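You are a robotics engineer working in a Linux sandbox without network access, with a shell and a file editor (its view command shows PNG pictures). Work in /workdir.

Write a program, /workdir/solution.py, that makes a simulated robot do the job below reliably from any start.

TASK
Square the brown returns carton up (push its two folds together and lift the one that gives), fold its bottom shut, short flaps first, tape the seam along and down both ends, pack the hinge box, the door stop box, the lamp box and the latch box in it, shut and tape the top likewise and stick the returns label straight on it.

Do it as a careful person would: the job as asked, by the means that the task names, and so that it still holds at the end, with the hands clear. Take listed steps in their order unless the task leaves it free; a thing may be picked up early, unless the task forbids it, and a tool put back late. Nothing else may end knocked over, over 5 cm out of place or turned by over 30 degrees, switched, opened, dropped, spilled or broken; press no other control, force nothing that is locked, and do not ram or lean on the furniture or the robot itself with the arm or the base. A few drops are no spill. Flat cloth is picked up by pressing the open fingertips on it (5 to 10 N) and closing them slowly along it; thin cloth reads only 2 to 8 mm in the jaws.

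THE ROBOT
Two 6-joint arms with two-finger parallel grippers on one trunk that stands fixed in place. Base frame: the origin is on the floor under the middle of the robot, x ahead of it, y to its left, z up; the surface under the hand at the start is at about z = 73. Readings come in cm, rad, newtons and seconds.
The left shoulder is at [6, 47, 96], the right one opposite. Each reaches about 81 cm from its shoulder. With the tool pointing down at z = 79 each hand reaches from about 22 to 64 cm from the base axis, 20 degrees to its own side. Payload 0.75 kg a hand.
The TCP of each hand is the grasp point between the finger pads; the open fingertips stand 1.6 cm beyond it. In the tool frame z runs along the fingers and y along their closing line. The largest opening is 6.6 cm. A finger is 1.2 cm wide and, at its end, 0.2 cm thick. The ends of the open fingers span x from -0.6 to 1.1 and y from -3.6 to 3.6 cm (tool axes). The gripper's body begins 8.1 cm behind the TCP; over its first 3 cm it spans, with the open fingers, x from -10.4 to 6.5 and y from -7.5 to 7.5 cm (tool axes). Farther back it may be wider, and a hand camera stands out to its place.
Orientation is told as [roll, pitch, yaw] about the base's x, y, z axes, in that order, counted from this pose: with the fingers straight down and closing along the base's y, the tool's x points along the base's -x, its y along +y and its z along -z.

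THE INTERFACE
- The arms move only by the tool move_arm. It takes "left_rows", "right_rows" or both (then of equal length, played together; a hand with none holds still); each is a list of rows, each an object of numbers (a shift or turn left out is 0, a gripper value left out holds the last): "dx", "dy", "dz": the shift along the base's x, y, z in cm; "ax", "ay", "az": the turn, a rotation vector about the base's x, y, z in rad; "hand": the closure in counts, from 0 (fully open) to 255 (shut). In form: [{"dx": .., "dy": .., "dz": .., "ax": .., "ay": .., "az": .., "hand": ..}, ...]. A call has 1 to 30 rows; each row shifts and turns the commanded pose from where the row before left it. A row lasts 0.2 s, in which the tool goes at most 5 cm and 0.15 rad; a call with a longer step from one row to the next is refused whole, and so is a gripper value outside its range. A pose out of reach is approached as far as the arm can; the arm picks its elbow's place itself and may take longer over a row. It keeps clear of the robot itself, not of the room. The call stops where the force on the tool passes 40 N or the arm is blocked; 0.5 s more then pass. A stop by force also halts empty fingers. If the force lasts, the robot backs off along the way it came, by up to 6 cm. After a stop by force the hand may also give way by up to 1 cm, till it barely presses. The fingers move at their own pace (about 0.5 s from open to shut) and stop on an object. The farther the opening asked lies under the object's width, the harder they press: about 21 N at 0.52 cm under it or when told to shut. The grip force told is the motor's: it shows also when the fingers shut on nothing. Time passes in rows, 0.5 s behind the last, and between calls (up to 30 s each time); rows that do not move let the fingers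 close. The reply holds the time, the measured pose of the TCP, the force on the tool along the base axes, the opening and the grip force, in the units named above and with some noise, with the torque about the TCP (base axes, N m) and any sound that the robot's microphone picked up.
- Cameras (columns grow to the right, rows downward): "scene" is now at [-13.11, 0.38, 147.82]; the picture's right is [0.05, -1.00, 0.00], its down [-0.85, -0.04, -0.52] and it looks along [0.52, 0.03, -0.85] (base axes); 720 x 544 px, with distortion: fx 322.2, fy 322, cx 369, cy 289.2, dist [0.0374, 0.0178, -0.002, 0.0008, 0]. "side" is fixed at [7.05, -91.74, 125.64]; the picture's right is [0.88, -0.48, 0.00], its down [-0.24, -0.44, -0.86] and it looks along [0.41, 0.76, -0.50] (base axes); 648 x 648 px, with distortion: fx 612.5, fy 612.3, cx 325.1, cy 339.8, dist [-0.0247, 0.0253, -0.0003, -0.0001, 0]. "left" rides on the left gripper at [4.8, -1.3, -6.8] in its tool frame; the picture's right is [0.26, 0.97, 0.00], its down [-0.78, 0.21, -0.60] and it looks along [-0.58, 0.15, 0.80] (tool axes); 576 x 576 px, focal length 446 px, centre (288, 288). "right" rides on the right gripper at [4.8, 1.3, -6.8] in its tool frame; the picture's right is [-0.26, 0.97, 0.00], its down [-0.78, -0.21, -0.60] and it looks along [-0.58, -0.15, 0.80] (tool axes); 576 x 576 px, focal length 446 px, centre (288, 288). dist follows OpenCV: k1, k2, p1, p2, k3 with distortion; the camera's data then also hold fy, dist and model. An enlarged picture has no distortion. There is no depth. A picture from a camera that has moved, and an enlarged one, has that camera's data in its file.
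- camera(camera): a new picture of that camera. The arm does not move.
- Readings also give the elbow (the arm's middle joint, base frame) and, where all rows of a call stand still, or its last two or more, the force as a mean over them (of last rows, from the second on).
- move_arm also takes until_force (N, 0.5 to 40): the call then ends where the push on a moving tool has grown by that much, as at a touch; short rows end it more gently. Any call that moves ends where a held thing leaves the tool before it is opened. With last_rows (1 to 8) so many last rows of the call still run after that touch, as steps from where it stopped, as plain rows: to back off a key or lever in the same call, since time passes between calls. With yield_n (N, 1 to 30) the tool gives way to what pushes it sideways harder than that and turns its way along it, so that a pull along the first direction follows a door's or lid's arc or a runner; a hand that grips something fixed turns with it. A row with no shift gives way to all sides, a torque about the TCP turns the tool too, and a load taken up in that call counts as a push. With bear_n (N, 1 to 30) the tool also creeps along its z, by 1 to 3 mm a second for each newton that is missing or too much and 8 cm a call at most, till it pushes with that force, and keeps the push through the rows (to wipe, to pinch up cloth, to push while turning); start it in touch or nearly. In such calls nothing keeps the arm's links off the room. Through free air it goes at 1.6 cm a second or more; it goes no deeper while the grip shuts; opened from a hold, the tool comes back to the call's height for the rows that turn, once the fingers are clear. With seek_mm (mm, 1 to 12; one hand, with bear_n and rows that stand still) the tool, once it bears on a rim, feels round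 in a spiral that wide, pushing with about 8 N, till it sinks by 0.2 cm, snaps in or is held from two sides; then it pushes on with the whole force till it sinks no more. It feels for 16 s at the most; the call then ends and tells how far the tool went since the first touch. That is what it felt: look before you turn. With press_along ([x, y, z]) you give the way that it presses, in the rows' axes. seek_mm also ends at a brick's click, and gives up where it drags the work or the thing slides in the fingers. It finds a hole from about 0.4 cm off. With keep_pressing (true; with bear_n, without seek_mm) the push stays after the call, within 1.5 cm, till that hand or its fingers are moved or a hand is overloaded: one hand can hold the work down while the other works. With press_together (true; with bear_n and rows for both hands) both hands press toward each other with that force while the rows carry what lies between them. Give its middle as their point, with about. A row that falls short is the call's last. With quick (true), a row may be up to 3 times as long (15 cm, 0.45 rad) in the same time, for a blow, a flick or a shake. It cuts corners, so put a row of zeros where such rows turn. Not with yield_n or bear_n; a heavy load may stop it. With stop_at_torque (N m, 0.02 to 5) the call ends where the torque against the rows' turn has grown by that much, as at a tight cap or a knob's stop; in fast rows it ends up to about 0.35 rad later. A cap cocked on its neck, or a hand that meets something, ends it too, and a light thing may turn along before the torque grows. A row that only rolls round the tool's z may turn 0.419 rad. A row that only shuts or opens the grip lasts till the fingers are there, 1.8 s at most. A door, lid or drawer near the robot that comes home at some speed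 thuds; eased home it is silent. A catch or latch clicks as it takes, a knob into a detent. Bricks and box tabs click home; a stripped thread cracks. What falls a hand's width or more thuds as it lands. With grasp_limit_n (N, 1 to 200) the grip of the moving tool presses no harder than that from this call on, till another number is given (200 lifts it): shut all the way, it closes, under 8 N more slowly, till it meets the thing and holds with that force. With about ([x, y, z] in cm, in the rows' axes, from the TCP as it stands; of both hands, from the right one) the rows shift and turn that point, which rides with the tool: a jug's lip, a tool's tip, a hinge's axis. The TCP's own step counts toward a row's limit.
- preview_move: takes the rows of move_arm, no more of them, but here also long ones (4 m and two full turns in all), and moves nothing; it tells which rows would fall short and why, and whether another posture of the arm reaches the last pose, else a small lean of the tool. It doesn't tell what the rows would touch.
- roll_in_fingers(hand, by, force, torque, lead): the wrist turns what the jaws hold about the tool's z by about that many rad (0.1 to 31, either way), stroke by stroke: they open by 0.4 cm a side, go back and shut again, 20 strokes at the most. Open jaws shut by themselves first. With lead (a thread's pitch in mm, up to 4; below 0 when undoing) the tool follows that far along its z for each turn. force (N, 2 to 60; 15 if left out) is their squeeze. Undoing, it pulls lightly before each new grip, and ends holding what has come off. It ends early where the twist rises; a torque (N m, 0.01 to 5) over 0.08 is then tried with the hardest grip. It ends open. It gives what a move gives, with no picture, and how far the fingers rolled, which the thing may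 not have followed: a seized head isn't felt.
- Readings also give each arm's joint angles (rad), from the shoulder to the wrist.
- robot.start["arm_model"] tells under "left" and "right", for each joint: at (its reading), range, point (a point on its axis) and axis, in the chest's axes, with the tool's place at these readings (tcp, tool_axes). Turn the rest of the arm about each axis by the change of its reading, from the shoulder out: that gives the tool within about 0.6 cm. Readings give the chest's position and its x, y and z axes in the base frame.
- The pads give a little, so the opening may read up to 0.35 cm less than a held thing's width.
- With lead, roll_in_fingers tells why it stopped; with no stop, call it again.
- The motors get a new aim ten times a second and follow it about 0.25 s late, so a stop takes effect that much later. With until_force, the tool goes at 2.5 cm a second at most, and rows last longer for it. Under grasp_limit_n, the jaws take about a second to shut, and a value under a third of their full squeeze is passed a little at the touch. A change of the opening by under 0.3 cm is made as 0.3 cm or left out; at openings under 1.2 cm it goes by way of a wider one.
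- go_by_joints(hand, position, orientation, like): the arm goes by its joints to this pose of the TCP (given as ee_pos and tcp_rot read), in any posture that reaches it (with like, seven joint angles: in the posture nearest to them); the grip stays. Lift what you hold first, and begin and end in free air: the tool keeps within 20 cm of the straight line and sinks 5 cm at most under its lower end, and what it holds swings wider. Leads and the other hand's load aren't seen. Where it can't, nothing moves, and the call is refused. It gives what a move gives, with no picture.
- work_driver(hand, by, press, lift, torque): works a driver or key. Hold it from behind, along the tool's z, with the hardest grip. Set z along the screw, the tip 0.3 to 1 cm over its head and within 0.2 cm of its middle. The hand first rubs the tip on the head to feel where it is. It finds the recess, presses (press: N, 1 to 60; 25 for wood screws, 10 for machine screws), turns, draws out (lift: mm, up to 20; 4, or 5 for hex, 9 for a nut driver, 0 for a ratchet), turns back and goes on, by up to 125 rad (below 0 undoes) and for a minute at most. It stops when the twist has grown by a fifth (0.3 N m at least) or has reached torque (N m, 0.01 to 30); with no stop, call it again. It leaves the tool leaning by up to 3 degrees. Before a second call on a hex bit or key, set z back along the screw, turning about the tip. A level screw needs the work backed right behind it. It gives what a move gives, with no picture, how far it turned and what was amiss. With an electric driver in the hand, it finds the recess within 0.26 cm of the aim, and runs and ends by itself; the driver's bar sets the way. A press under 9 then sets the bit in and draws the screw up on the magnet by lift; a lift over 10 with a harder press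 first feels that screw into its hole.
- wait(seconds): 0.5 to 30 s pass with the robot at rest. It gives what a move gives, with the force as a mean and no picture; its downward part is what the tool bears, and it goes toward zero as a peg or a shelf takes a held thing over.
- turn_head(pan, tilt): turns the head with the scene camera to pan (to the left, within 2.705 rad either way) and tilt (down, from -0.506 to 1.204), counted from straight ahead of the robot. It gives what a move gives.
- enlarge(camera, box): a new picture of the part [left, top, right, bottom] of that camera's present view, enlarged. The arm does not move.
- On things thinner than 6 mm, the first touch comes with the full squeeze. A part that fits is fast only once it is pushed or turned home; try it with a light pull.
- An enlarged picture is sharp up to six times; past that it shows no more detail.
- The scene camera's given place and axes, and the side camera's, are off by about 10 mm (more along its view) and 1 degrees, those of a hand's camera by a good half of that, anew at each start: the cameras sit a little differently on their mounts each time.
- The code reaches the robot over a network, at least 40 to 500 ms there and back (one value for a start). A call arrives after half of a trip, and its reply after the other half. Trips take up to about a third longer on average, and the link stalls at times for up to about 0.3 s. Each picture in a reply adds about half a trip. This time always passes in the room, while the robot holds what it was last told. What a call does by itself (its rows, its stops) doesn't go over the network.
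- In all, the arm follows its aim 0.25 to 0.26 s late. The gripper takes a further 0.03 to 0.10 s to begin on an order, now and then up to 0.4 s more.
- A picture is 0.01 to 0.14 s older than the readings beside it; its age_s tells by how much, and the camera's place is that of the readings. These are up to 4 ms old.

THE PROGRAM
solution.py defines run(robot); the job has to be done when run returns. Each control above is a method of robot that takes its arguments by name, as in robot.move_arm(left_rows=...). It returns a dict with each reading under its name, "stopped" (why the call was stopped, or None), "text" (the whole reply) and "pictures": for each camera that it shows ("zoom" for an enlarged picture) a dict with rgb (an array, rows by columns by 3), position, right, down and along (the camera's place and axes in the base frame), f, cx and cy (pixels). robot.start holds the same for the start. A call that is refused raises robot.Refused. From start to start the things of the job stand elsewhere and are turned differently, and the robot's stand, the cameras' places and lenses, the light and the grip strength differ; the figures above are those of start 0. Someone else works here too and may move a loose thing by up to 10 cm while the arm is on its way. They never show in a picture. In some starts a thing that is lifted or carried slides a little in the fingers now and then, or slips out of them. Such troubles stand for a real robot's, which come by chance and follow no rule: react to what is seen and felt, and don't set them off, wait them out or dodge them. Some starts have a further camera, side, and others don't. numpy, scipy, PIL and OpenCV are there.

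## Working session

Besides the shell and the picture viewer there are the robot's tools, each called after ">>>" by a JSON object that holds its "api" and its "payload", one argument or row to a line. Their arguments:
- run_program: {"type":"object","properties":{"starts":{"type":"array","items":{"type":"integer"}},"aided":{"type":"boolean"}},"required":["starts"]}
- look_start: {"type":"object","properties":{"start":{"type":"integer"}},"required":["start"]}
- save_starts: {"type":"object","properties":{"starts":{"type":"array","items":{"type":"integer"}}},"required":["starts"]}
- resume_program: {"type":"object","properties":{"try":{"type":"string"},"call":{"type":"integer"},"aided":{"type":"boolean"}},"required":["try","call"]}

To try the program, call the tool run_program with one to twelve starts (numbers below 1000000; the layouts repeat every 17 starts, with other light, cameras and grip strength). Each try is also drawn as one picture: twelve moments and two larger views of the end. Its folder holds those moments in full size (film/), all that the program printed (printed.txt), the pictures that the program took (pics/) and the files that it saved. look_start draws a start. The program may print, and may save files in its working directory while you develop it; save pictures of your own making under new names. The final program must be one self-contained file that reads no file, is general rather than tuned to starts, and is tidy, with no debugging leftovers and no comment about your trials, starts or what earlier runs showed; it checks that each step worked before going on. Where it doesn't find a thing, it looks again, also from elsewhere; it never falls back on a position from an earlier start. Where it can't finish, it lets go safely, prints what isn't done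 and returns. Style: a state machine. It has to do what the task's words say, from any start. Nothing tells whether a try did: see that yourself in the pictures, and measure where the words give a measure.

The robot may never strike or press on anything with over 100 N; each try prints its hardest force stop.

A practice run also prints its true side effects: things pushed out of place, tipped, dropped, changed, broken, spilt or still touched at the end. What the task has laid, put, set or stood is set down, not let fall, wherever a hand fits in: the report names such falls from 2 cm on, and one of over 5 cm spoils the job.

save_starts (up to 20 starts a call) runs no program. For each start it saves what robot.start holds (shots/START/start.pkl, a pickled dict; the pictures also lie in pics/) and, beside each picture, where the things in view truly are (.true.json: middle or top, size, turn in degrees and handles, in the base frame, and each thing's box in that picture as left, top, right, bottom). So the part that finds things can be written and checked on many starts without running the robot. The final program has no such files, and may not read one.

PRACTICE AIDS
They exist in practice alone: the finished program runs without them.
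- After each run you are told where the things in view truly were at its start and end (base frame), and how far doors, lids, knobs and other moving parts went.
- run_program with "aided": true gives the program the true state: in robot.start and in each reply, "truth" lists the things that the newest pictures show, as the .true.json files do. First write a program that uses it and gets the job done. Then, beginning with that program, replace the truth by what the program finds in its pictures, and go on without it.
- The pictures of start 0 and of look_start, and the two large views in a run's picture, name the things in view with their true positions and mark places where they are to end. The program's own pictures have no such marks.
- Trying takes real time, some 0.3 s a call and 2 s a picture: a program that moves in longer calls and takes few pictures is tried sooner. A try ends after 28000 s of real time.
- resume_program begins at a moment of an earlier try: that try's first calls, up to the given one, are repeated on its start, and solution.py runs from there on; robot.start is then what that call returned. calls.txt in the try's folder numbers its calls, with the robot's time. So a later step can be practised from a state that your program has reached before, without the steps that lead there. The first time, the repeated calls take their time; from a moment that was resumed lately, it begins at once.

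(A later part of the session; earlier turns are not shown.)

```bash
cd /workdir && wc -l src/*.py dev/*.py && cat dev/cfg.py && ls runs | tail -5 && ls runs/081_start14 runs/081_start14/pics | head -80
```

```text
   330 src/a_base.py
   257 src/b_arms.py
   149 src/c_things.py
   570 src/e_job.py
   301 src/f_job.py
    13 src/g_main.py
   127 src/z_dev.py
    29 dev/cam.py
     5 dev/cfg.py
    33 dev/e1.py
    39 dev/e2.py
    33 dev/e2_pack.py
    28 dev/e2_turn2.py
    25 dev/f1.py
    27 dev/fit.py
    22 dev/g1.py
    87 dev/geo.py
    19 dev/lay.py
   272 dev/lib0.py
    14 dev/mk.py
    15 dev/mont.py
    13 dev/mx.py
    24 dev/off.py
    17 dev/p1.py
    19 dev/p2.py
     6 dev/p3.py
    22 dev/p4.py
    33 dev/p5.py
    10 dev/roll.py
     7 dev/sub.py
     7 dev/t1.py
    13 dev/t2.py
     4 dev/t3.py
    51 dev/t4.py
  2621 total
STOP=lambda n,j:n=='lay_on_side'
TRACE=('return_gun',); FILM={'tape_right_end':22,'tape_left_end':22}; CAM='side'
RENAME={'centre_carton':'check_long_flaps'}
def _h(j): j.held=j.held or GUN_HELD.inverse()
HOOK={'check_long_flaps':_h}
077_start14
078_start14
079_start14
080_start14
081_start14
runs/081_start14:
calls.txt
film
film.png
log.txt
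pics
printed.txt
shots.pkl
solution.py
states.pkl

runs/081_start14/pics:
226_scene.json
226_scene.png
227_zoom.json
227_zoom.png
229_zoom.json
229_zoom.png
232_zoom.json
232_zoom.png
237_zoom.json
237_zoom.png
238_zoom.json
238_zoom.png
239_scene.json
239_scene.png
244_zoom.json
244_zoom.png
252_side.json
252_side.png
253_zoom.json
253_zoom.png
255_zoom.json
255_zoom.png
256_zoom.json
256_zoom.png
257_zoom.json
257_zoom.png
259_zoom.json
259_zoom.png
261_zoom.json
261_zoom.png
263_zoom.json
263_zoom.png
264_zoom.json
264_zoom.png
267_zoom.json
267_zoom.png
269_zoom.json
269_zoom.png
271_zoom.json
271_zoom.png
273_zoom.json
273_zoom.png
275_zoom.json
275_zoom.png
277_zoom.json
277_zoom.png
279_zoom.json
279_zoom.png
282_zoom.json
282_zoom.png
284_zoom.json
284_zoom.png
286_zoom.json
286_zoom.png
288_zoom.json
288_zoom.png
290_zoom.json
290_zoom.png
292_zoom.json
292_zoom.png
293_zoom.json
293_zoom.png
295_zoom.json
295_zoom.png
297_zoom.json
297_zoom.png
300_zoom.json
300_zoom.png
```

```bash
cd /workdir && cat src/a_base.py
```

```text
"""Set up, pack, tape and label a returns carton with two arms.

Lengths are in cm and forces in N. Joint angles are in rad, all other angles in degrees.
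"""
import itertools
from dataclasses import dataclass, field, replace
from typing import NamedTuple

import cv2
import numpy as np
from scipy.optimize import least_squares
from scipy.spatial.transform import Rotation

X, Y, Z = np.eye(3)
LEFT, RIGHT = HANDS = ("left", "right")
BENCH = 73.0
JAW = 6.6


class Trouble(Exception):
    """A step did not go as planned; the state machine looks again and goes on from what it sees."""


# ---------------------------------------------------------------- geometry

def sin(a):
    return np.sin(np.radians(a))


def cos(a):
    return np.cos(np.radians(a))


def wrap(a, period=360):
    return (a + period / 2) % period - period / 2


def norm(v):
    return np.linalg.norm(v, axis=-1)


def unit(v):
    return np.asarray(v, float) / norm(v)[..., None]


def heading(az):
    return np.stack([cos(az), sin(az), np.zeros_like(az, float)], -1)


def azimuth(v):
    return np.degrees(np.arctan2(v[..., 1], v[..., 0]))


def level(p, z=0.0):
    return np.array([p[0], p[1], z])


def exp(v):
    return Rotation.from_rotvec(v).as_matrix()


def log(R):
    return Rotation.from_matrix(R).as_rotvec()


def turn(axis, angle):
    return exp(np.radians(angle) * np.asarray(axis, float))


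def axes(z, y):
    z = unit(z)
    y = unit(y - z * (y @ z))
    return np.stack([np.cross(y, z), y, z], 1)


def tool(az, tilt, roll=0):
    """Tool axes: pointing toward az, tilt off straight down; at roll 0 the jaws close level."""
    return axes(sin(tilt) * heading(az) - cos(tilt) * Z, heading(az + 90)) @ turn(Z, roll)


class Pose(NamedTuple):
    p: np.ndarray
    R: np.ndarray

    def at(self, local):
        return self.p + np.asarray(local, float) @ self.R.T

    def local(self, point):
        return (np.asarray(point, float) - self.p) @ self.R

    def shifted(self, by):
        return Pose(self.p + by, self.R)

    def back(self, by):
        return self.shifted(-by * self.R[:, 2])

    def turned(self, axis, angle, about):
        R = turn(axis, angle)
        return Pose(about + R @ (self.p - about), R @ self.R)

    def toward(self, other, share):
        return Pose(self.p + share * (other.p - self.p), exp(share * log(other.R @ self.R.T)) @ self.R)

    def __matmul__(self, other):
        return Pose(self.at(other.p), self.R @ other.R)

    def inverse(self):
        return Pose(-self.p @ self.R, self.R.T)


def placing(local, point, R):
    """The pose with axes R whose local point lies at the given one."""
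    return Pose(np.asarray(point, float) - R @ np.asarray(local, float), R)


def tip(point, R, side=0, opening=JAW):
    """The pose with the fingertips' middle, or with one fingertip, at a point."""
    return placing((0, side * opening / 2, 1.6), point, R)


# ---------------------------------------------------------------- arm model

SHOULDER = {LEFT: np.array([6, 47, 96.0]), RIGHT: np.array([6, -47, 96.0])}
MIRROR = {LEFT: np.array([-1, 1, 1, -1, 1, -1]), RIGHT: np.ones(6)}
LOWEST = np.array([-3.05, -1.81, 0.3, -3.02, -1.8, -3.02])
HIGHEST = np.array([3.05, 1.2, 3.05, 3.02, 2.16, 3.02])
STIFFNESS = np.array([85, 270, 200, 55, 75, 22.0])
SAG = np.array([0, 2.7, 1.9, 10, 7.5, 0]) / 1000
FRICTION = np.array([4.3, 5.5, 8.5, 4, 3.2, 6.5]) / 1000
LOAD_FRICTION = np.array([0, 0.9, 0, 0, 0, 0]) / 1000
DOWN = np.diag([-1.0, 1, -1])


def spin(axis, angle):
    i, j = (axis + 1) % 3, (axis + 2) % 3
    R = np.zeros(np.shape(angle) + (3, 3))
    R[..., axis, axis] = 1
    R[..., i, i] = R[..., j, j] = np.cos(angle)
    R[..., j, i] = np.sin(angle)
    R[..., i, j] = -R[..., j, i]
    return R


def links(hand, q):
    """Elbow, wrist and the axes behind each joint, for one posture or many."""
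    q = q * MIRROR[hand]
    frames = list(itertools.accumulate((spin(a, q[..., j]) for j, a in enumerate((2, 1, 1, 2, 1, 2))), np.matmul))
    elbow = SHOULDER[hand] + frames[1] @ np.array([6, 0, 30.0])
    return elbow, elbow + 30 * frames[2][..., 2], frames


def forward(hand, q):
    _, wrist, frames = links(hand, q)
    return Pose(wrist + 20 * frames[5][..., 2], frames[5])


def inverse(hand, pose):
    """Both postures for a pose, whatever the joints' ranges; none where it is too far."""
    w = pose.p - 20 * pose.R[:, 2] - SHOULDER[hand]
    d, upper = norm(w), np.hypot(6, 30)
    if not 2 < d < upper + 29.99:
        return []
    bend = np.arctan2(6, 30)
    q1 = np.arctan2(w[1], w[0])
    q2 = np.arctan2(np.hypot(w[0], w[1]), w[2]) - np.arccos((upper ** 2 + d * d - 900) / (2 * upper * d)) - bend
    q3 = np.pi - np.arccos((upper ** 2 + 900 - d * d) / (60 * upper)) + bend
    M = (spin(2, q1) @ spin(1, q2 + q3)).T @ pose.R
    return [MIRROR[hand] * [q1, q2, q3, np.arctan2(s * M[1, 2], s * M[0, 2]), s * np.arccos(np.clip(M[2, 2], -1, 1)),
                            np.arctan2(s * M[2, 1], -s * M[2, 0])] for s in (1, -1)]


def joint_room(q):
    return np.minimum(q - LOWEST, HIGHEST - q).min(-1)


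def reaches(hand, pose):
    return any(joint_room(q) > 0.12 for q in inverse(hand, pose))


def nearest_posture(hand, pose, q):
    """The posture for a pose that the arm comes to from q without a jump."""
    options = [q + wrap(s - q, 2 * np.pi) for s in inverse(hand, pose)]
    return min(options, key=lambda s: abs(s - q).sum(), default=None)


def between(start, poses, step, twist):
    """The straight way through the poses, in short steps."""
    out = []
    for goal in poses:
        n = steps_needed(start, goal, step, twist)
        out += [start.toward(goal, (i + 1) / n) for i in range(n)]
        start = goal
    return out


def steps_needed(a, b, step, twist):
    return max(1, int(np.ceil(max(norm(b.p - a.p) / step, norm(log(b.R @ a.R.T)) / twist) - 1e-6)))


def follow(hand, q, poses):
    """The postures along the straight way through the poses; None where it leaves the arm's reach."""
    out = [q]
    for pose in between(forward(hand, q), poses, 2, 0.08):
        out.append(nearest_posture(hand, pose, out[-1]))
        if out[-1] is None:
            return None
    return np.array(out)


def raised(hand, pose, by, q=None):
    """A pose lifted straight up, and leant outward as little as the wrist needs (coming from q, if given)."""
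    top = pose.shifted(by * Z)
    axis = unit(np.cross(top.p - SHOULDER[hand], Z))
    for lean in (0, 8, 16, 28, 45):
        leant = top.turned(axis, lean, top.p)
        ways = [follow(hand, start, [leant]) for start in (inverse(hand, leant) if q is None else [q])]
        if any(way is not None and joint_room(way[-1]) > 0.05 for way in ways):
            return leant
    return top


def joint_torques(hand, q, point, force):
    elbow, wrist, frames = links(hand, q)
    origins = np.array([SHOULDER[hand]] * 2 + [elbow] + [wrist] * 3)
    directions = np.array([R[:, a] for R, a in zip(frames, (2, 1, 1, 2, 1, 2))]) * MIRROR[hand][:, None]
    return np.cross(directions, (point - origins) / 100) @ force


def weight_torques(hand, q):
    elbow, wrist, frames = links(hand, q)
    index = np.arange(6)
    return (joint_torques(hand, q, wrist + frames[5] @ [-1.5, 0, 10], -10 * Z)
            + joint_torques(hand, q, (elbow + wrist) / 2, -8 * Z) * (index < 3)
            + joint_torques(hand, q, (elbow + SHOULDER[hand]) / 2, -6 * Z) * (index < 2))


# ---------------------------------------------------------------- keeping clear

class Block(NamedTuple):
    pose: Pose
    half: np.ndarray


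def block(centre, size, az=0.0):
    return Block(Pose(np.asarray(centre, float), turn(Z, az)), np.asarray(size, float) / 2)


FURNITURE = [block((60, 0, BENCH - 10), (120, 240, 20)), block((-3, 0, 73.3), (40, 124, 20))]


def hand_balls(hand, opening):
    """Balls (x, y, z, radius) round the gripper in the tool frame."""
    y = opening / 2
    balls = [(x, s * (y + dy), z, r) for s in (1, -1) for x, dy, z, r in (
        (0.1, 0.1, 1.1, 0.6), (0, 0.4, -0.6, 1.1), (0, 0.8, -2.8, 1.7), (0, 1.3, -5.6, 2.3))]
    balls += [(x, y, -9.4, 1.9) for x in (-1.9, 1.3) for y in (-5.9, -3, 0, 3, 5.9)]
    balls += [(5.2, 1.4 if hand == RIGHT else -1.4, -7.9, 1.7), (-8.8, 0, -12, 3.3), (-5, 0, -12.5, 2.5)]
    balls += [(0, 0, z, 3.8) for z in (-13.5, -17, -21)]
    return np.array(balls)


def arm_balls(hand, q, carried):
    """Centres and radii of the balls round an arm, for one posture or many."""
    elbow, wrist, frames = links(hand, q)
    R = frames[5]
    centres = (wrist + 20 * R[..., 2])[..., None, :] + carried[:, :3] @ np.swapaxes(R, -1, -2)
    share = np.linspace(0, 0.85, 6)[:, None]
    fore = elbow[..., None, :] + share * (wrist - elbow)[..., None, :]
    upper = elbow[..., None, :] + share[1:4] * (SHOULDER[hand] - elbow)[..., None, :]
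    return np.concatenate([centres, fore, upper], -2), np.r_[carried[:, 3], [3.6] * 9]


class Space:
    """What one arm has to keep clear of."""

    def __init__(self, hand, carried, blocks, other=None):
        self.hand, self.carried, self.other = hand, carried, other
        self.origins = np.array([b.pose.p for b in blocks])
        self.axes = np.array([b.pose.R for b in blocks])
        self.halves = np.array([b.half for b in blocks])

    def gaps(self, q):
        """The balls' centres, and the gap from each ball to each obstacle."""
        centres, radii = arm_balls(self.hand, q, self.carried)
        out = abs(np.einsum("...bi,bij->...bj", centres[..., None, :] - self.origins, self.axes)) - self.halves
        gaps = norm(np.maximum(out, 0)) + np.minimum(out.max(-1), 0)
        if self.other is not None:
            apart = (norm(centres[..., None, :] - self.other[0]) - self.other[1]).min(-1)
            gaps = np.concatenate([gaps, apart[..., None]], -1)
        return centres, gaps - radii[:, None]

    def room(self, q):
        """The least gap, but for that between the fingers and the bench."""
        gaps = self.gaps(q)[1]
        gaps[..., :8, 0] = np.inf
        return gaps.min()

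    def path(self, start, goal, rng, margin=2.5):
        """Postures to pass on straight joint moves from start to goal, or None."""
        ends = [self.gaps(start), self.gaps(goal)]

        def free(a, b):
            q = np.linspace(a, b, int(abs(b - a) @ [30, 30, 25, 10, 12, 8]) + 3)
            for part in (q[::5], q):
                centres, gaps = self.gaps(part)
                need = np.minimum(*(g + 0.2 * norm(centres - c)[..., None] - 0.6 for c, g in ends))
                if (gaps < np.minimum(need, margin)).any():
                    return False
            return True

        def length(*way):
            return sum(norm((b - a) * [3, 3, 2, 1, 1, 0.7]) for a, b in zip(way, way[1:]))

        if free(start, goal):
            return [goal]
        firsts, lasts = [], []
        for spread in (0.15, 0.3, 0.5, 0.8):
            vias = start + rng.uniform(-0.1, 1.1, (120, 1)) * (goal - start)
            vias += spread * (rng.normal(size=vias.shape) * [0.7, 0.5, 0.7, 1, 1, 1] - [0, 0.5, 0, 0, 0, 0])
            for via in sorted(vias[joint_room(vias) > 0.1], key=lambda v: length(start, v, goal)):
                first, last = free(start, via), free(via, goal)
                if first and last:
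                    return [via, goal]
                firsts += [via] * first
                lasts += [via] * last
            pairs = sorted(itertools.product(firsts, lasts), key=lambda ab: length(start, *ab, goal))
            for a, b in pairs[:150]:
                if free(a, b):
                    return [a, b, goal]
        return None
```

```bash
cd /workdir && cat src/b_arms.py
```

```text
# ---------------------------------------------------------------- the arms

class Push(NamedTuple):
    """A pose at which the hand also pushes with a force, at the TCP or at another point."""
    pose: Pose
    force: np.ndarray = np.zeros(3)
    point: np.ndarray = None


class Arms:
    """Moves the soft arms, making up for their sag and friction, and keeps their readings."""

    def __init__(self, robot):
        self.robot, self.reply = robot, robot.start
        self.rng = np.random.default_rng(0)
        self.aim = {h: self.pose(h) for h in HANDS}
        self.goal = {h: Push(self.pose(h)) for h in HANDS}
        self.drift = {h: np.zeros(6) for h in HANDS}
        self.bias = {h: np.zeros(3) for h in HANDS}
        self.load = {h: np.zeros((0, 4)) for h in HANDS}
        self.sounds = ""

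    def pose(self, hand):
        R = Rotation.from_euler("xyz", self.reply[hand + "_tcp_rot"]).as_matrix() @ DOWN
        return Pose(np.array(self.reply[hand + "_ee_pos"], float), R)

    def posture(self, hand):
        return np.delete(np.array(self.reply[hand + "_joint angles"], float), 2)

    def opening(self, hand):
        return self.reply[hand + "_gripper_width"]

    def force(self, hand):
        return np.array(self.reply[hand + "_force"], float)

    def carried(self, hand, opening=None):
        return np.vstack([hand_balls(hand, self.opening(hand) if opening is None else opening), self.load[hand]])

    def balls(self, hand):
        return arm_balls(hand, self.posture(hand), self.carried(hand))

    def swept(self, hand, poses):
        """The balls that an arm passes through on its way from where it is through the poses."""
        way = follow(hand, self.posture(hand), poses)
        if way is None:
            raise Trouble(f"the {hand} arm can't follow its way")
        centres, radii = arm_balls(hand, way[::4], self.carried(hand))
        return centres.reshape(-1, 3), np.tile(radii, len(centres))

    def room(self, hand, poses, blocks, opening=JAW, other=None):
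        """How well a hand can go through the poses: its least gap, or less where a joint comes near its end."""
        space = Space(hand, self.carried(hand, opening), FURNITURE + list(blocks), other)
        ways = [follow(hand, q, poses[1:]) for q in inverse(hand, poses[0])]
        return max((min(space.room(way), 12 * joint_room(way).min()) for way in ways if way is not None), default=-99)

    def leeway(self, hand, poses):
        """How far the joints stay from their ends on the way through the poses."""
        ways = [follow(hand, q, poses[1:]) for q in inverse(hand, poses[0])]
        return max((joint_room(way).min() for way in ways if way is not None), default=-1)

    def call(self, name, **arguments):
        try:
            self.reply = getattr(self.robot, name)(**arguments)
        except self.robot.Refused as refusal:
            raise Trouble(f"{name} was refused: {refusal}")
        self.sounds += " ".join(line for line in self.reply["text"].splitlines() if line.startswith("heard"))
        return self.reply["stopped"] or ("out of reach" if "out of reach" in self.reply["text"] else None)

    def heard(self):
        """The sounds since this was last asked."""
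        sounds, self.sounds = self.sounds, ""
        return sounds

    def take_stock(self, hand):
        """Starts afresh from where the hand stands, after a move that the robot ended or steered."""
        self.aim[hand], self.goal[hand] = self.pose(hand), Push(self.pose(hand))
        self.bias[hand] = np.zeros(3)

    def commanded(self, hand, q, drift, push):
        """The posture to command so that the arm stands at q, having moved that way, and pushes."""
        weight = weight_torques(hand, q)
        point = push.pose.p if push.point is None else push.point
        return (q - SAG * weight + drift * (FRICTION + LOAD_FRICTION * abs(weight))
                + joint_torques(hand, q, point, push.force) / STIFFNESS)

    def commands(self, hand, pushes):
        q = nearest_posture(hand, self.goal[hand].pose, self.posture(hand))
        q, drift, out = self.posture(hand) if q is None else q, self.drift[hand], []
        for push in pushes:
            last, q = q, nearest_posture(hand, push.pose, q)
            if q is None or joint_room(q) < -0.03 and abs(q[4]) > 0.35:
                raise Trouble(f"the {hand} arm can't reach {push.pose.p.round()}")
            drift = np.clip(drift + (q - last) / 0.003, -1, 1)
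            command = self.commanded(hand, q, drift, push)
            command[2] = max(command[2], 0.3)
            out.append(forward(hand, command).shifted(self.bias[hand]))
        return out, drift

    def move(self, left=None, right=None, step=2.0, twist=0.09, grip=None, rest=0, **options):
        """Moves the hands in step along straight ways through poses or pushes; tells why it ended early."""
        ways = {h: [w] if isinstance(w, tuple) else list(w) for h, w in zip(HANDS, (left, right)) if w is not None}
        count = max(map(len, ways.values()))
        last, fine = {h: self.goal[h] for h in ways}, {h: [] for h in ways}
        for i in range(count):
            goals = {h: w[min(i, len(w) - 1)] for h, w in ways.items()}
            goals = {h: g if isinstance(g, Push) else Push(g) for h, g in goals.items()}
            n = max(max(steps_needed(last[h].pose, g.pose, step, twist), int(norm(g.force - last[h].force) / 4))
                    for h, g in goals.items())
            for h, g in goals.items():
                for share in np.arange(1, n + 1) / n:
                    pose = last[h].pose.toward(g.pose, share)
                    point = None if g.point is None else pose.at(g.pose.local(g.point))
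                    fine[h].append(Push(pose, last[h].force + share * (g.force - last[h].force), point))
            last = goals
        planned = {h: self.commands(h, fine[h] + fine[h][-1:] * rest) for h in ways}
        for h in ways:
            self.goal[h], self.drift[h] = last[h], planned[h][1]
        return self.send({h: planned[h][0] for h in ways}, grip or {}, options)

    def send(self, aims, grip, options):
        rows = {h: [] for h in aims}
        for i in range(len(next(iter(aims.values())))):
            n = max(steps_needed(self.aim[h], aims[h][i], 4.5, 0.14) for h in aims)
            for h in aims:
                old, self.aim[h] = self.aim[h], aims[h][i]
                values = np.r_[self.aim[h].p - old.p, log(self.aim[h].R @ old.R.T)] / n
                rows[h] += [row(values, grip.get(h))] * n
        for i in range(0, len(rows[h]), 30):
            stop = self.call("move_arm", **{h + "_rows": r[i:i + 30] for h, r in rows.items()}, **options)
            if stop or "bear_n" in options:
                for h in aims:
                    self.take_stock(h)
            if stop:
                return stop
        return None

    def glide(self, left=None, right=None, **options):
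        """Like move, for ways on which nothing should stop the hands."""
        stop = self.move(left, right, **options)
        if stop:
            raise Trouble(f"a move ended early: {stop}")

    def error(self, hand):
        return self.goal[hand].pose.p - self.pose(hand).p

    def settle(self, *hands, tolerance=0.25, tries=2, limit=2.0, free=None):
        """Corrects what is left between the hands and their goals, except along the free direction."""
        for _ in range(tries):
            off = {h: self.error(h) if free is None else self.error(h) - free * (self.error(h) @ free) for h in hands}
            off = {h: e for h, e in off.items() if norm(e) > tolerance}
            if not off:
                break
            for h, e in off.items():
                bias = self.bias[h] + e
                self.bias[h] = bias * min(1, limit / norm(bias))
            self.glide(**{h: self.goal[h] for h in off})

    def reach(self, left=None, right=None, tolerance=0.25, **options):
        self.glide(left, right, **options)
        self.settle(*(h for h, way in zip(HANDS, (left, right)) if way is not None), tolerance=tolerance)

    def press(self, hand, pose, force, point=None, within=2.0):
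        """Pushes on from a pose till the hand bears with the force; gives the pose at which it does."""
        way, gone = unit(force), 0.0
        for _ in range(8):
            self.glide(**{hand: Push(pose.shifted(gone * way), force, point)}, step=0.5)
            ahead = -self.error(hand) @ way
            gone += ahead
            if abs(ahead) < 0.12:
                return pose.shifted(gone * way)
            if gone > within:
                break
        raise Trouble(f"the {hand} hand finds nothing to press on")

    def track(self, hand, pushes, tolerance=0.5, tries=2, limit=2.5):
        """Goes through pushes one by one, and pushes harder or less where the hand stays off them."""
        for push in pushes:
            self.glide(**{hand: push}, step=1.5)
            self.settle(hand, tolerance=tolerance, tries=tries, limit=limit)

    def rise(self, hand, by):
        self.glide(**{hand: raised(hand, self.pose(hand), by, self.posture(hand))})

    def grip(self, hand, opening, limit=200):
        """Sets the jaws to an opening, or shuts them with a force up to the limit; gives the opening reached."""
        self.call("move_arm", **{hand + "_rows": [{"hand": closure(opening)}]}, grasp_limit_n=limit)
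        return self.opening(hand)

    def wait(self, seconds=0.5):
        self.call("wait", seconds=seconds)

    def best_posture(self, hand, poses):
        """The posture at the first pose from which the rest are followed best, and its worth."""
        best = None, -np.inf
        for q in inverse(hand, poses[0]):
            way = follow(hand, q, poses[1:])
            if way is not None and joint_room(way).min() > 0:
                jump = abs(np.diff(way, axis=0)).max(initial=0)
                worth = min(joint_room(way).min(), 0.4) - 0.3 * max(jump - 0.3, 0)
                best = max(best, (q, worth - 0.02 * abs(q - self.posture(hand)).sum()), key=lambda b: b[1])
        return best

    def travel(self, hand, poses, blocks, gently=False):
        """Takes a hand round the blocks to the first pose, in a posture that suits the later ones."""
        poses = [poses] if isinstance(poses, Pose) else poses
        goal = self.best_posture(hand, poses)[0]
        if goal is None:
            raise Trouble(f"the {hand} arm has no posture for {poses[0].p.round()}")
        space = Space(hand, self.carried(hand), FURNITURE + list(blocks), self.balls(LEFT if hand == RIGHT else RIGHT))
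        path = space.path(self.posture(hand), goal, self.rng)
        if path is None:
            raise Trouble(f"the {hand} arm has no free way to {poses[0].p.round()}")
        self.bias[hand] = np.zeros(3)
        for start, end in zip([self.posture(hand)] + path, path):
            way = np.linspace(start, end, int(abs(end - start).max() / 0.1) + 2)
            if gently and abs(way[:, 4]).min() > 0.3:
                self.glide(**{hand: [forward(hand, q) for q in way[1:]]}, step=4, twist=0.12)
                continue
            for q in np.linspace(start, end, int(abs(end - start).max() / (0.6 if gently else 1.3)) + 2)[1:]:
                self.swing(hand, q)

    def swing(self, hand, q):
        self.drift[hand] = np.clip((q - self.posture(hand)) / 0.02, -1, 1)
        self.goal[hand] = Push(forward(hand, q))
        command = np.clip(self.commanded(hand, q, self.drift[hand], self.goal[hand]), LOWEST, HIGHEST)
        aim = forward(hand, command)
        stop = self.call("go_by_joints", hand=hand, position=aim.p.tolist(), like=np.insert(command, 2, 0).tolist(),
                         orientation=Rotation.from_matrix(aim.R @ DOWN).as_euler("xyz").tolist())
        self.aim[hand] = aim
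        if stop:
            self.take_stock(hand)
            raise Trouble(f"the {hand} arm was stopped on its way: {stop}")

    def middle(self):
        return (self.pose(LEFT).p + self.pose(RIGHT).p) / 2

    def carry_between(self, frames, force):
        """Both hands press toward each other while the point between them moves as the frames do."""
        rows = [row(np.r_[b.p - a.p, log(b.R @ a.R.T)]) for a, b in zip(frames, frames[1:])]
        for i in range(0, len(rows), 30):
            stop = self.call("move_arm", left_rows=rows[i:i + 30], right_rows=rows[i:i + 30], bear_n=force,
                             press_together=True, about=(self.middle() - self.pose(RIGHT).p).tolist())
            for hand in HANDS:
                self.take_stock(hand)
            if stop:
                raise Trouble(f"the carry ended early: {stop}")


def closure(opening):
    return int(np.clip(255 * (1 - opening / JAW), 0, 255))


def row(values, opening=None):
    out = dict(zip(("dx", "dy", "dz", "ax", "ay", "az"), map(float, values)))
    return out if opening is None else {**out, "hand": closure(opening)}
```

```bash
cd /workdir && cat src/c_things.py
```

```text
# ---------------------------------------------------------------- the things of the job

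LONG, WIDE, FLAP, CARD, SPREAD = 24.0, 17.0, 8.5, 0.35, 12.5
WALL = np.array([10.1, 10.1, 9.4, 9.4])
SPAN = np.array([LONG, LONG, WIDE, WIDE])
PANEL_HALVES = np.vstack([np.c_[SPAN + CARD, WALL, [CARD] * 4]] + [np.c_[SPAN - 0.6, [FLAP] * 4, [CARD] * 4]] * 2) / 2
NEAR, FAR, LEFT_END, RIGHT_END = range(4)
CORNERS = np.array([(-1, -1), (1, -1), (1, 1), (-1, 1)])


class Carton(NamedTuple):
    """The tube's middle and turn, its corner angle, and the flaps at the end being worked on and at the other end.

    Its axes are e (along the long walls, to the right), m (from the near wall to the far one) and u (toward the end
    being worked on). At roll 0 that end is up, at roll 90 it faces the robot. A flap is shut at 90.
    """
    x: float
    y: float
    yaw: float
    roll: float = 0.0
    corner: float = 90.0
    near: float = 0.0
    far: float = 0.0
    left: float = 0.0
    right: float = 0.0
    other_near: float = 0.0
    other_far: float = 0.0
    other_left: float = 0.0
    other_right: float = 0.0

    @property
    def pose(self):
        return Pose(carton_panels(np.array(self))[0][:4].mean(0), turn(Z, self.yaw) @ turn(X, self.roll))

    @property
    def e(self):
        return heading(self.yaw)

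    @property
    def m(self):
        return heading(self.yaw + 90)

    @property
    def lid(self):
        """The frame in the middle of the working end, level with the hinges of its long flaps."""
        return self.pose @ Pose(WALL[0] / 2 * Z, np.eye(3))

    def but(self, **changes):
        return self._replace(**changes)

    def toward(self, other, share):
        return Carton(*np.array(self) + share * (np.array(other) - self))

    def at_place_of(self, other):
        return self.but(x=other.x, y=other.y, yaw=other.yaw)

    def lies_at(self, other, distance, angle):
        return np.hypot(self.x - other.x, self.y - other.y) < distance and abs(self.yaw - other.yaw) < angle

    def pushed(self, side, along, distance):
        """The places that the standing carton slides through when a wall is pushed at a point along it."""
        way = [self]
        for _ in range(6):
            now, wall = way[-1], way[-1].wall(side)
            lever = np.cross(wall.R[:, 2], wall.at((along, 0, 0)) - now.pose.p)[2]
            step = distance / 6 / (1 + (lever / SPREAD) ** 2)
            way.append(now.but(x=now.x - step * wall.R[0, 2], y=now.y - step * wall.R[1, 2],
                               yaw=now.yaw + np.degrees(step * lever / SPREAD ** 2)))
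        return way

    def turned_over(self):
        return Carton(self.x, self.y, self.yaw, wrap(self.roll + 180), 180 - self.corner, self.other_far,
                      self.other_near, self.other_left, self.other_right, self.far, self.near, self.left, self.right)

    def blocks(self):
        return [Block(Pose(p, R), half) for p, R, half in zip(*carton_panels(np.array(self)), PANEL_HALVES)]

    def wall(self, side):
        return self.blocks()[side].pose

    def flap(self, side):
        return self.blocks()[4 + side].pose


def carton_panels(v):
    """Middles and axes (along, across, outward) of the 4 walls and 8 flaps, for one carton or many, on the bench."""
    c, s, zero = cos(v[..., 4]), sin(v[..., 4]), np.zeros_like(v[..., 4])
    d, side = np.stack([c, s, zero], -1), np.stack([-s, c, zero], -1)
    e, m, u = (np.broadcast_to(a, d.shape) for a in (X, Y, Z))
    along, out, up = np.stack([e, e, d, d], -2), np.stack([-m, m, side, -side], -2), np.stack([u] * 4, -2)
    wall = np.stack([-WIDE * d, WIDE * d, -LONG * e, LONG * e], -2) / 2 + CARD / 2 * out
    middles, frames = [wall], [np.stack([along, up, out], -1)]
    for end, angle in ((up, v[..., 5:9, None]), (-up, v[..., 9:13, None])):
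        across = cos(angle) * end - sin(angle) * out
        middles.append(wall + WALL[:, None] / 2 * end + FLAP / 2 * across)
        frames.append(np.stack([along, across, cos(angle) * out + sin(angle) * end], -1))
    R = spin(2, np.radians(v[..., 2])) @ spin(0, np.radians(v[..., 3]))
    middles, frames = np.concatenate(middles, -2) @ np.swapaxes(R, -1, -2), R[..., None, :, :] @ np.concatenate(frames, -3)
    lowest = (middles[..., 2] - (abs(frames[..., 2, :]) * PANEL_HALVES).sum(-1)).min(-1)
    return middles + np.stack([v[..., 0], v[..., 1], BENCH - lowest], -1)[..., None, :], frames


BOXES = {"hinge box": (6.4, 4.0, 3.0), "door stop box": (6.0, 4.0, 4.0), "lamp box": (5.0, 4.4, 5.8),
         "latch box": (6.6, 3.6, 3.4)}
TRAY, TRAY_FLOOR = (20.0, 15.0, 1.2), 0.4
FEEDER, LABEL, LABEL_AHEAD = (11.8, 12.0, 7.5), (11.4, 7.6), 2.6

# The tape gun's frame lies in the middle of its handle: x toward the head, y to the side of the roll.
GUN_HEIGHT = 2.9
ROLL, ROLL_RADIUS = np.array([13.3, 3.25, 0]), 5.3
ROLLER, ROLLER_RADIUS = np.array([23.35, -3.3, 0]), 1.2
GUN_BALLS = np.array([(-4.5, 0, 0, 1.9), (-1.5, 0, 0, 1.9), (*ROLL, 5.9), (19.5, -1, 0, 3), (22.8, -2.4, 1.4, 2),
                      (22.8, -2.4, -1.4, 2)])


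def standing(foot, size):
    """The block of a thing that stands on the origin of its frame."""
    return Block(foot.shifted(size[2] / 2 * Z), np.array(size) / 2)


def gun_blocks(gun):
    parts = [block((0, 0, -0.65), (12, 2, 4.5)), block((20, -1.5, 0), (9, 5, 5.8))]
    parts += [block(ROLL, (10.6, 5.3, 5.4), az) for az in (0, 60, 120)]
    return [Block(gun @ part.pose, part.half) for part in parts]


def feeder_blocks(label):
    """The feeder under a label, whose x points away from the edge that stands free."""
    return [Block(label @ Pose(np.array([LABEL_AHEAD, 0, -FEEDER[2] / 2]), np.eye(3)), np.array(FEEDER) / 2),
            Block(label, np.array([*LABEL, 0.2]) / 2)]


def board_block(gun):
    """Where the leaning board with the leaflet may stand: beyond the tape gun's head."""
    return Block(placing((-5, 0, -25), (max(59, gun.p[0] + 25.5), -20, BENCH), turn(Y, 15)), np.array([5, 30, 25.0]))


def gap_between(points, blocks):
    """The least distance from the points to the blocks; below 0 inside one."""
    out = np.array([abs(b.pose.local(points)) - b.half for b in blocks])
    return (norm(np.maximum(out, 0)) + np.minimum(out.max(-1), 0)).min()


def outline(blocks):
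    """Points along the edges of the blocks."""
    rim = np.concatenate([np.linspace(a, b, 6, endpoint=False) for a, b in zip(CORNERS, np.roll(CORNERS, -1, 0))])
    return np.concatenate([b.pose.at(np.c_[rim * b.half[:2], np.zeros(len(rim))]) for b in blocks])
```

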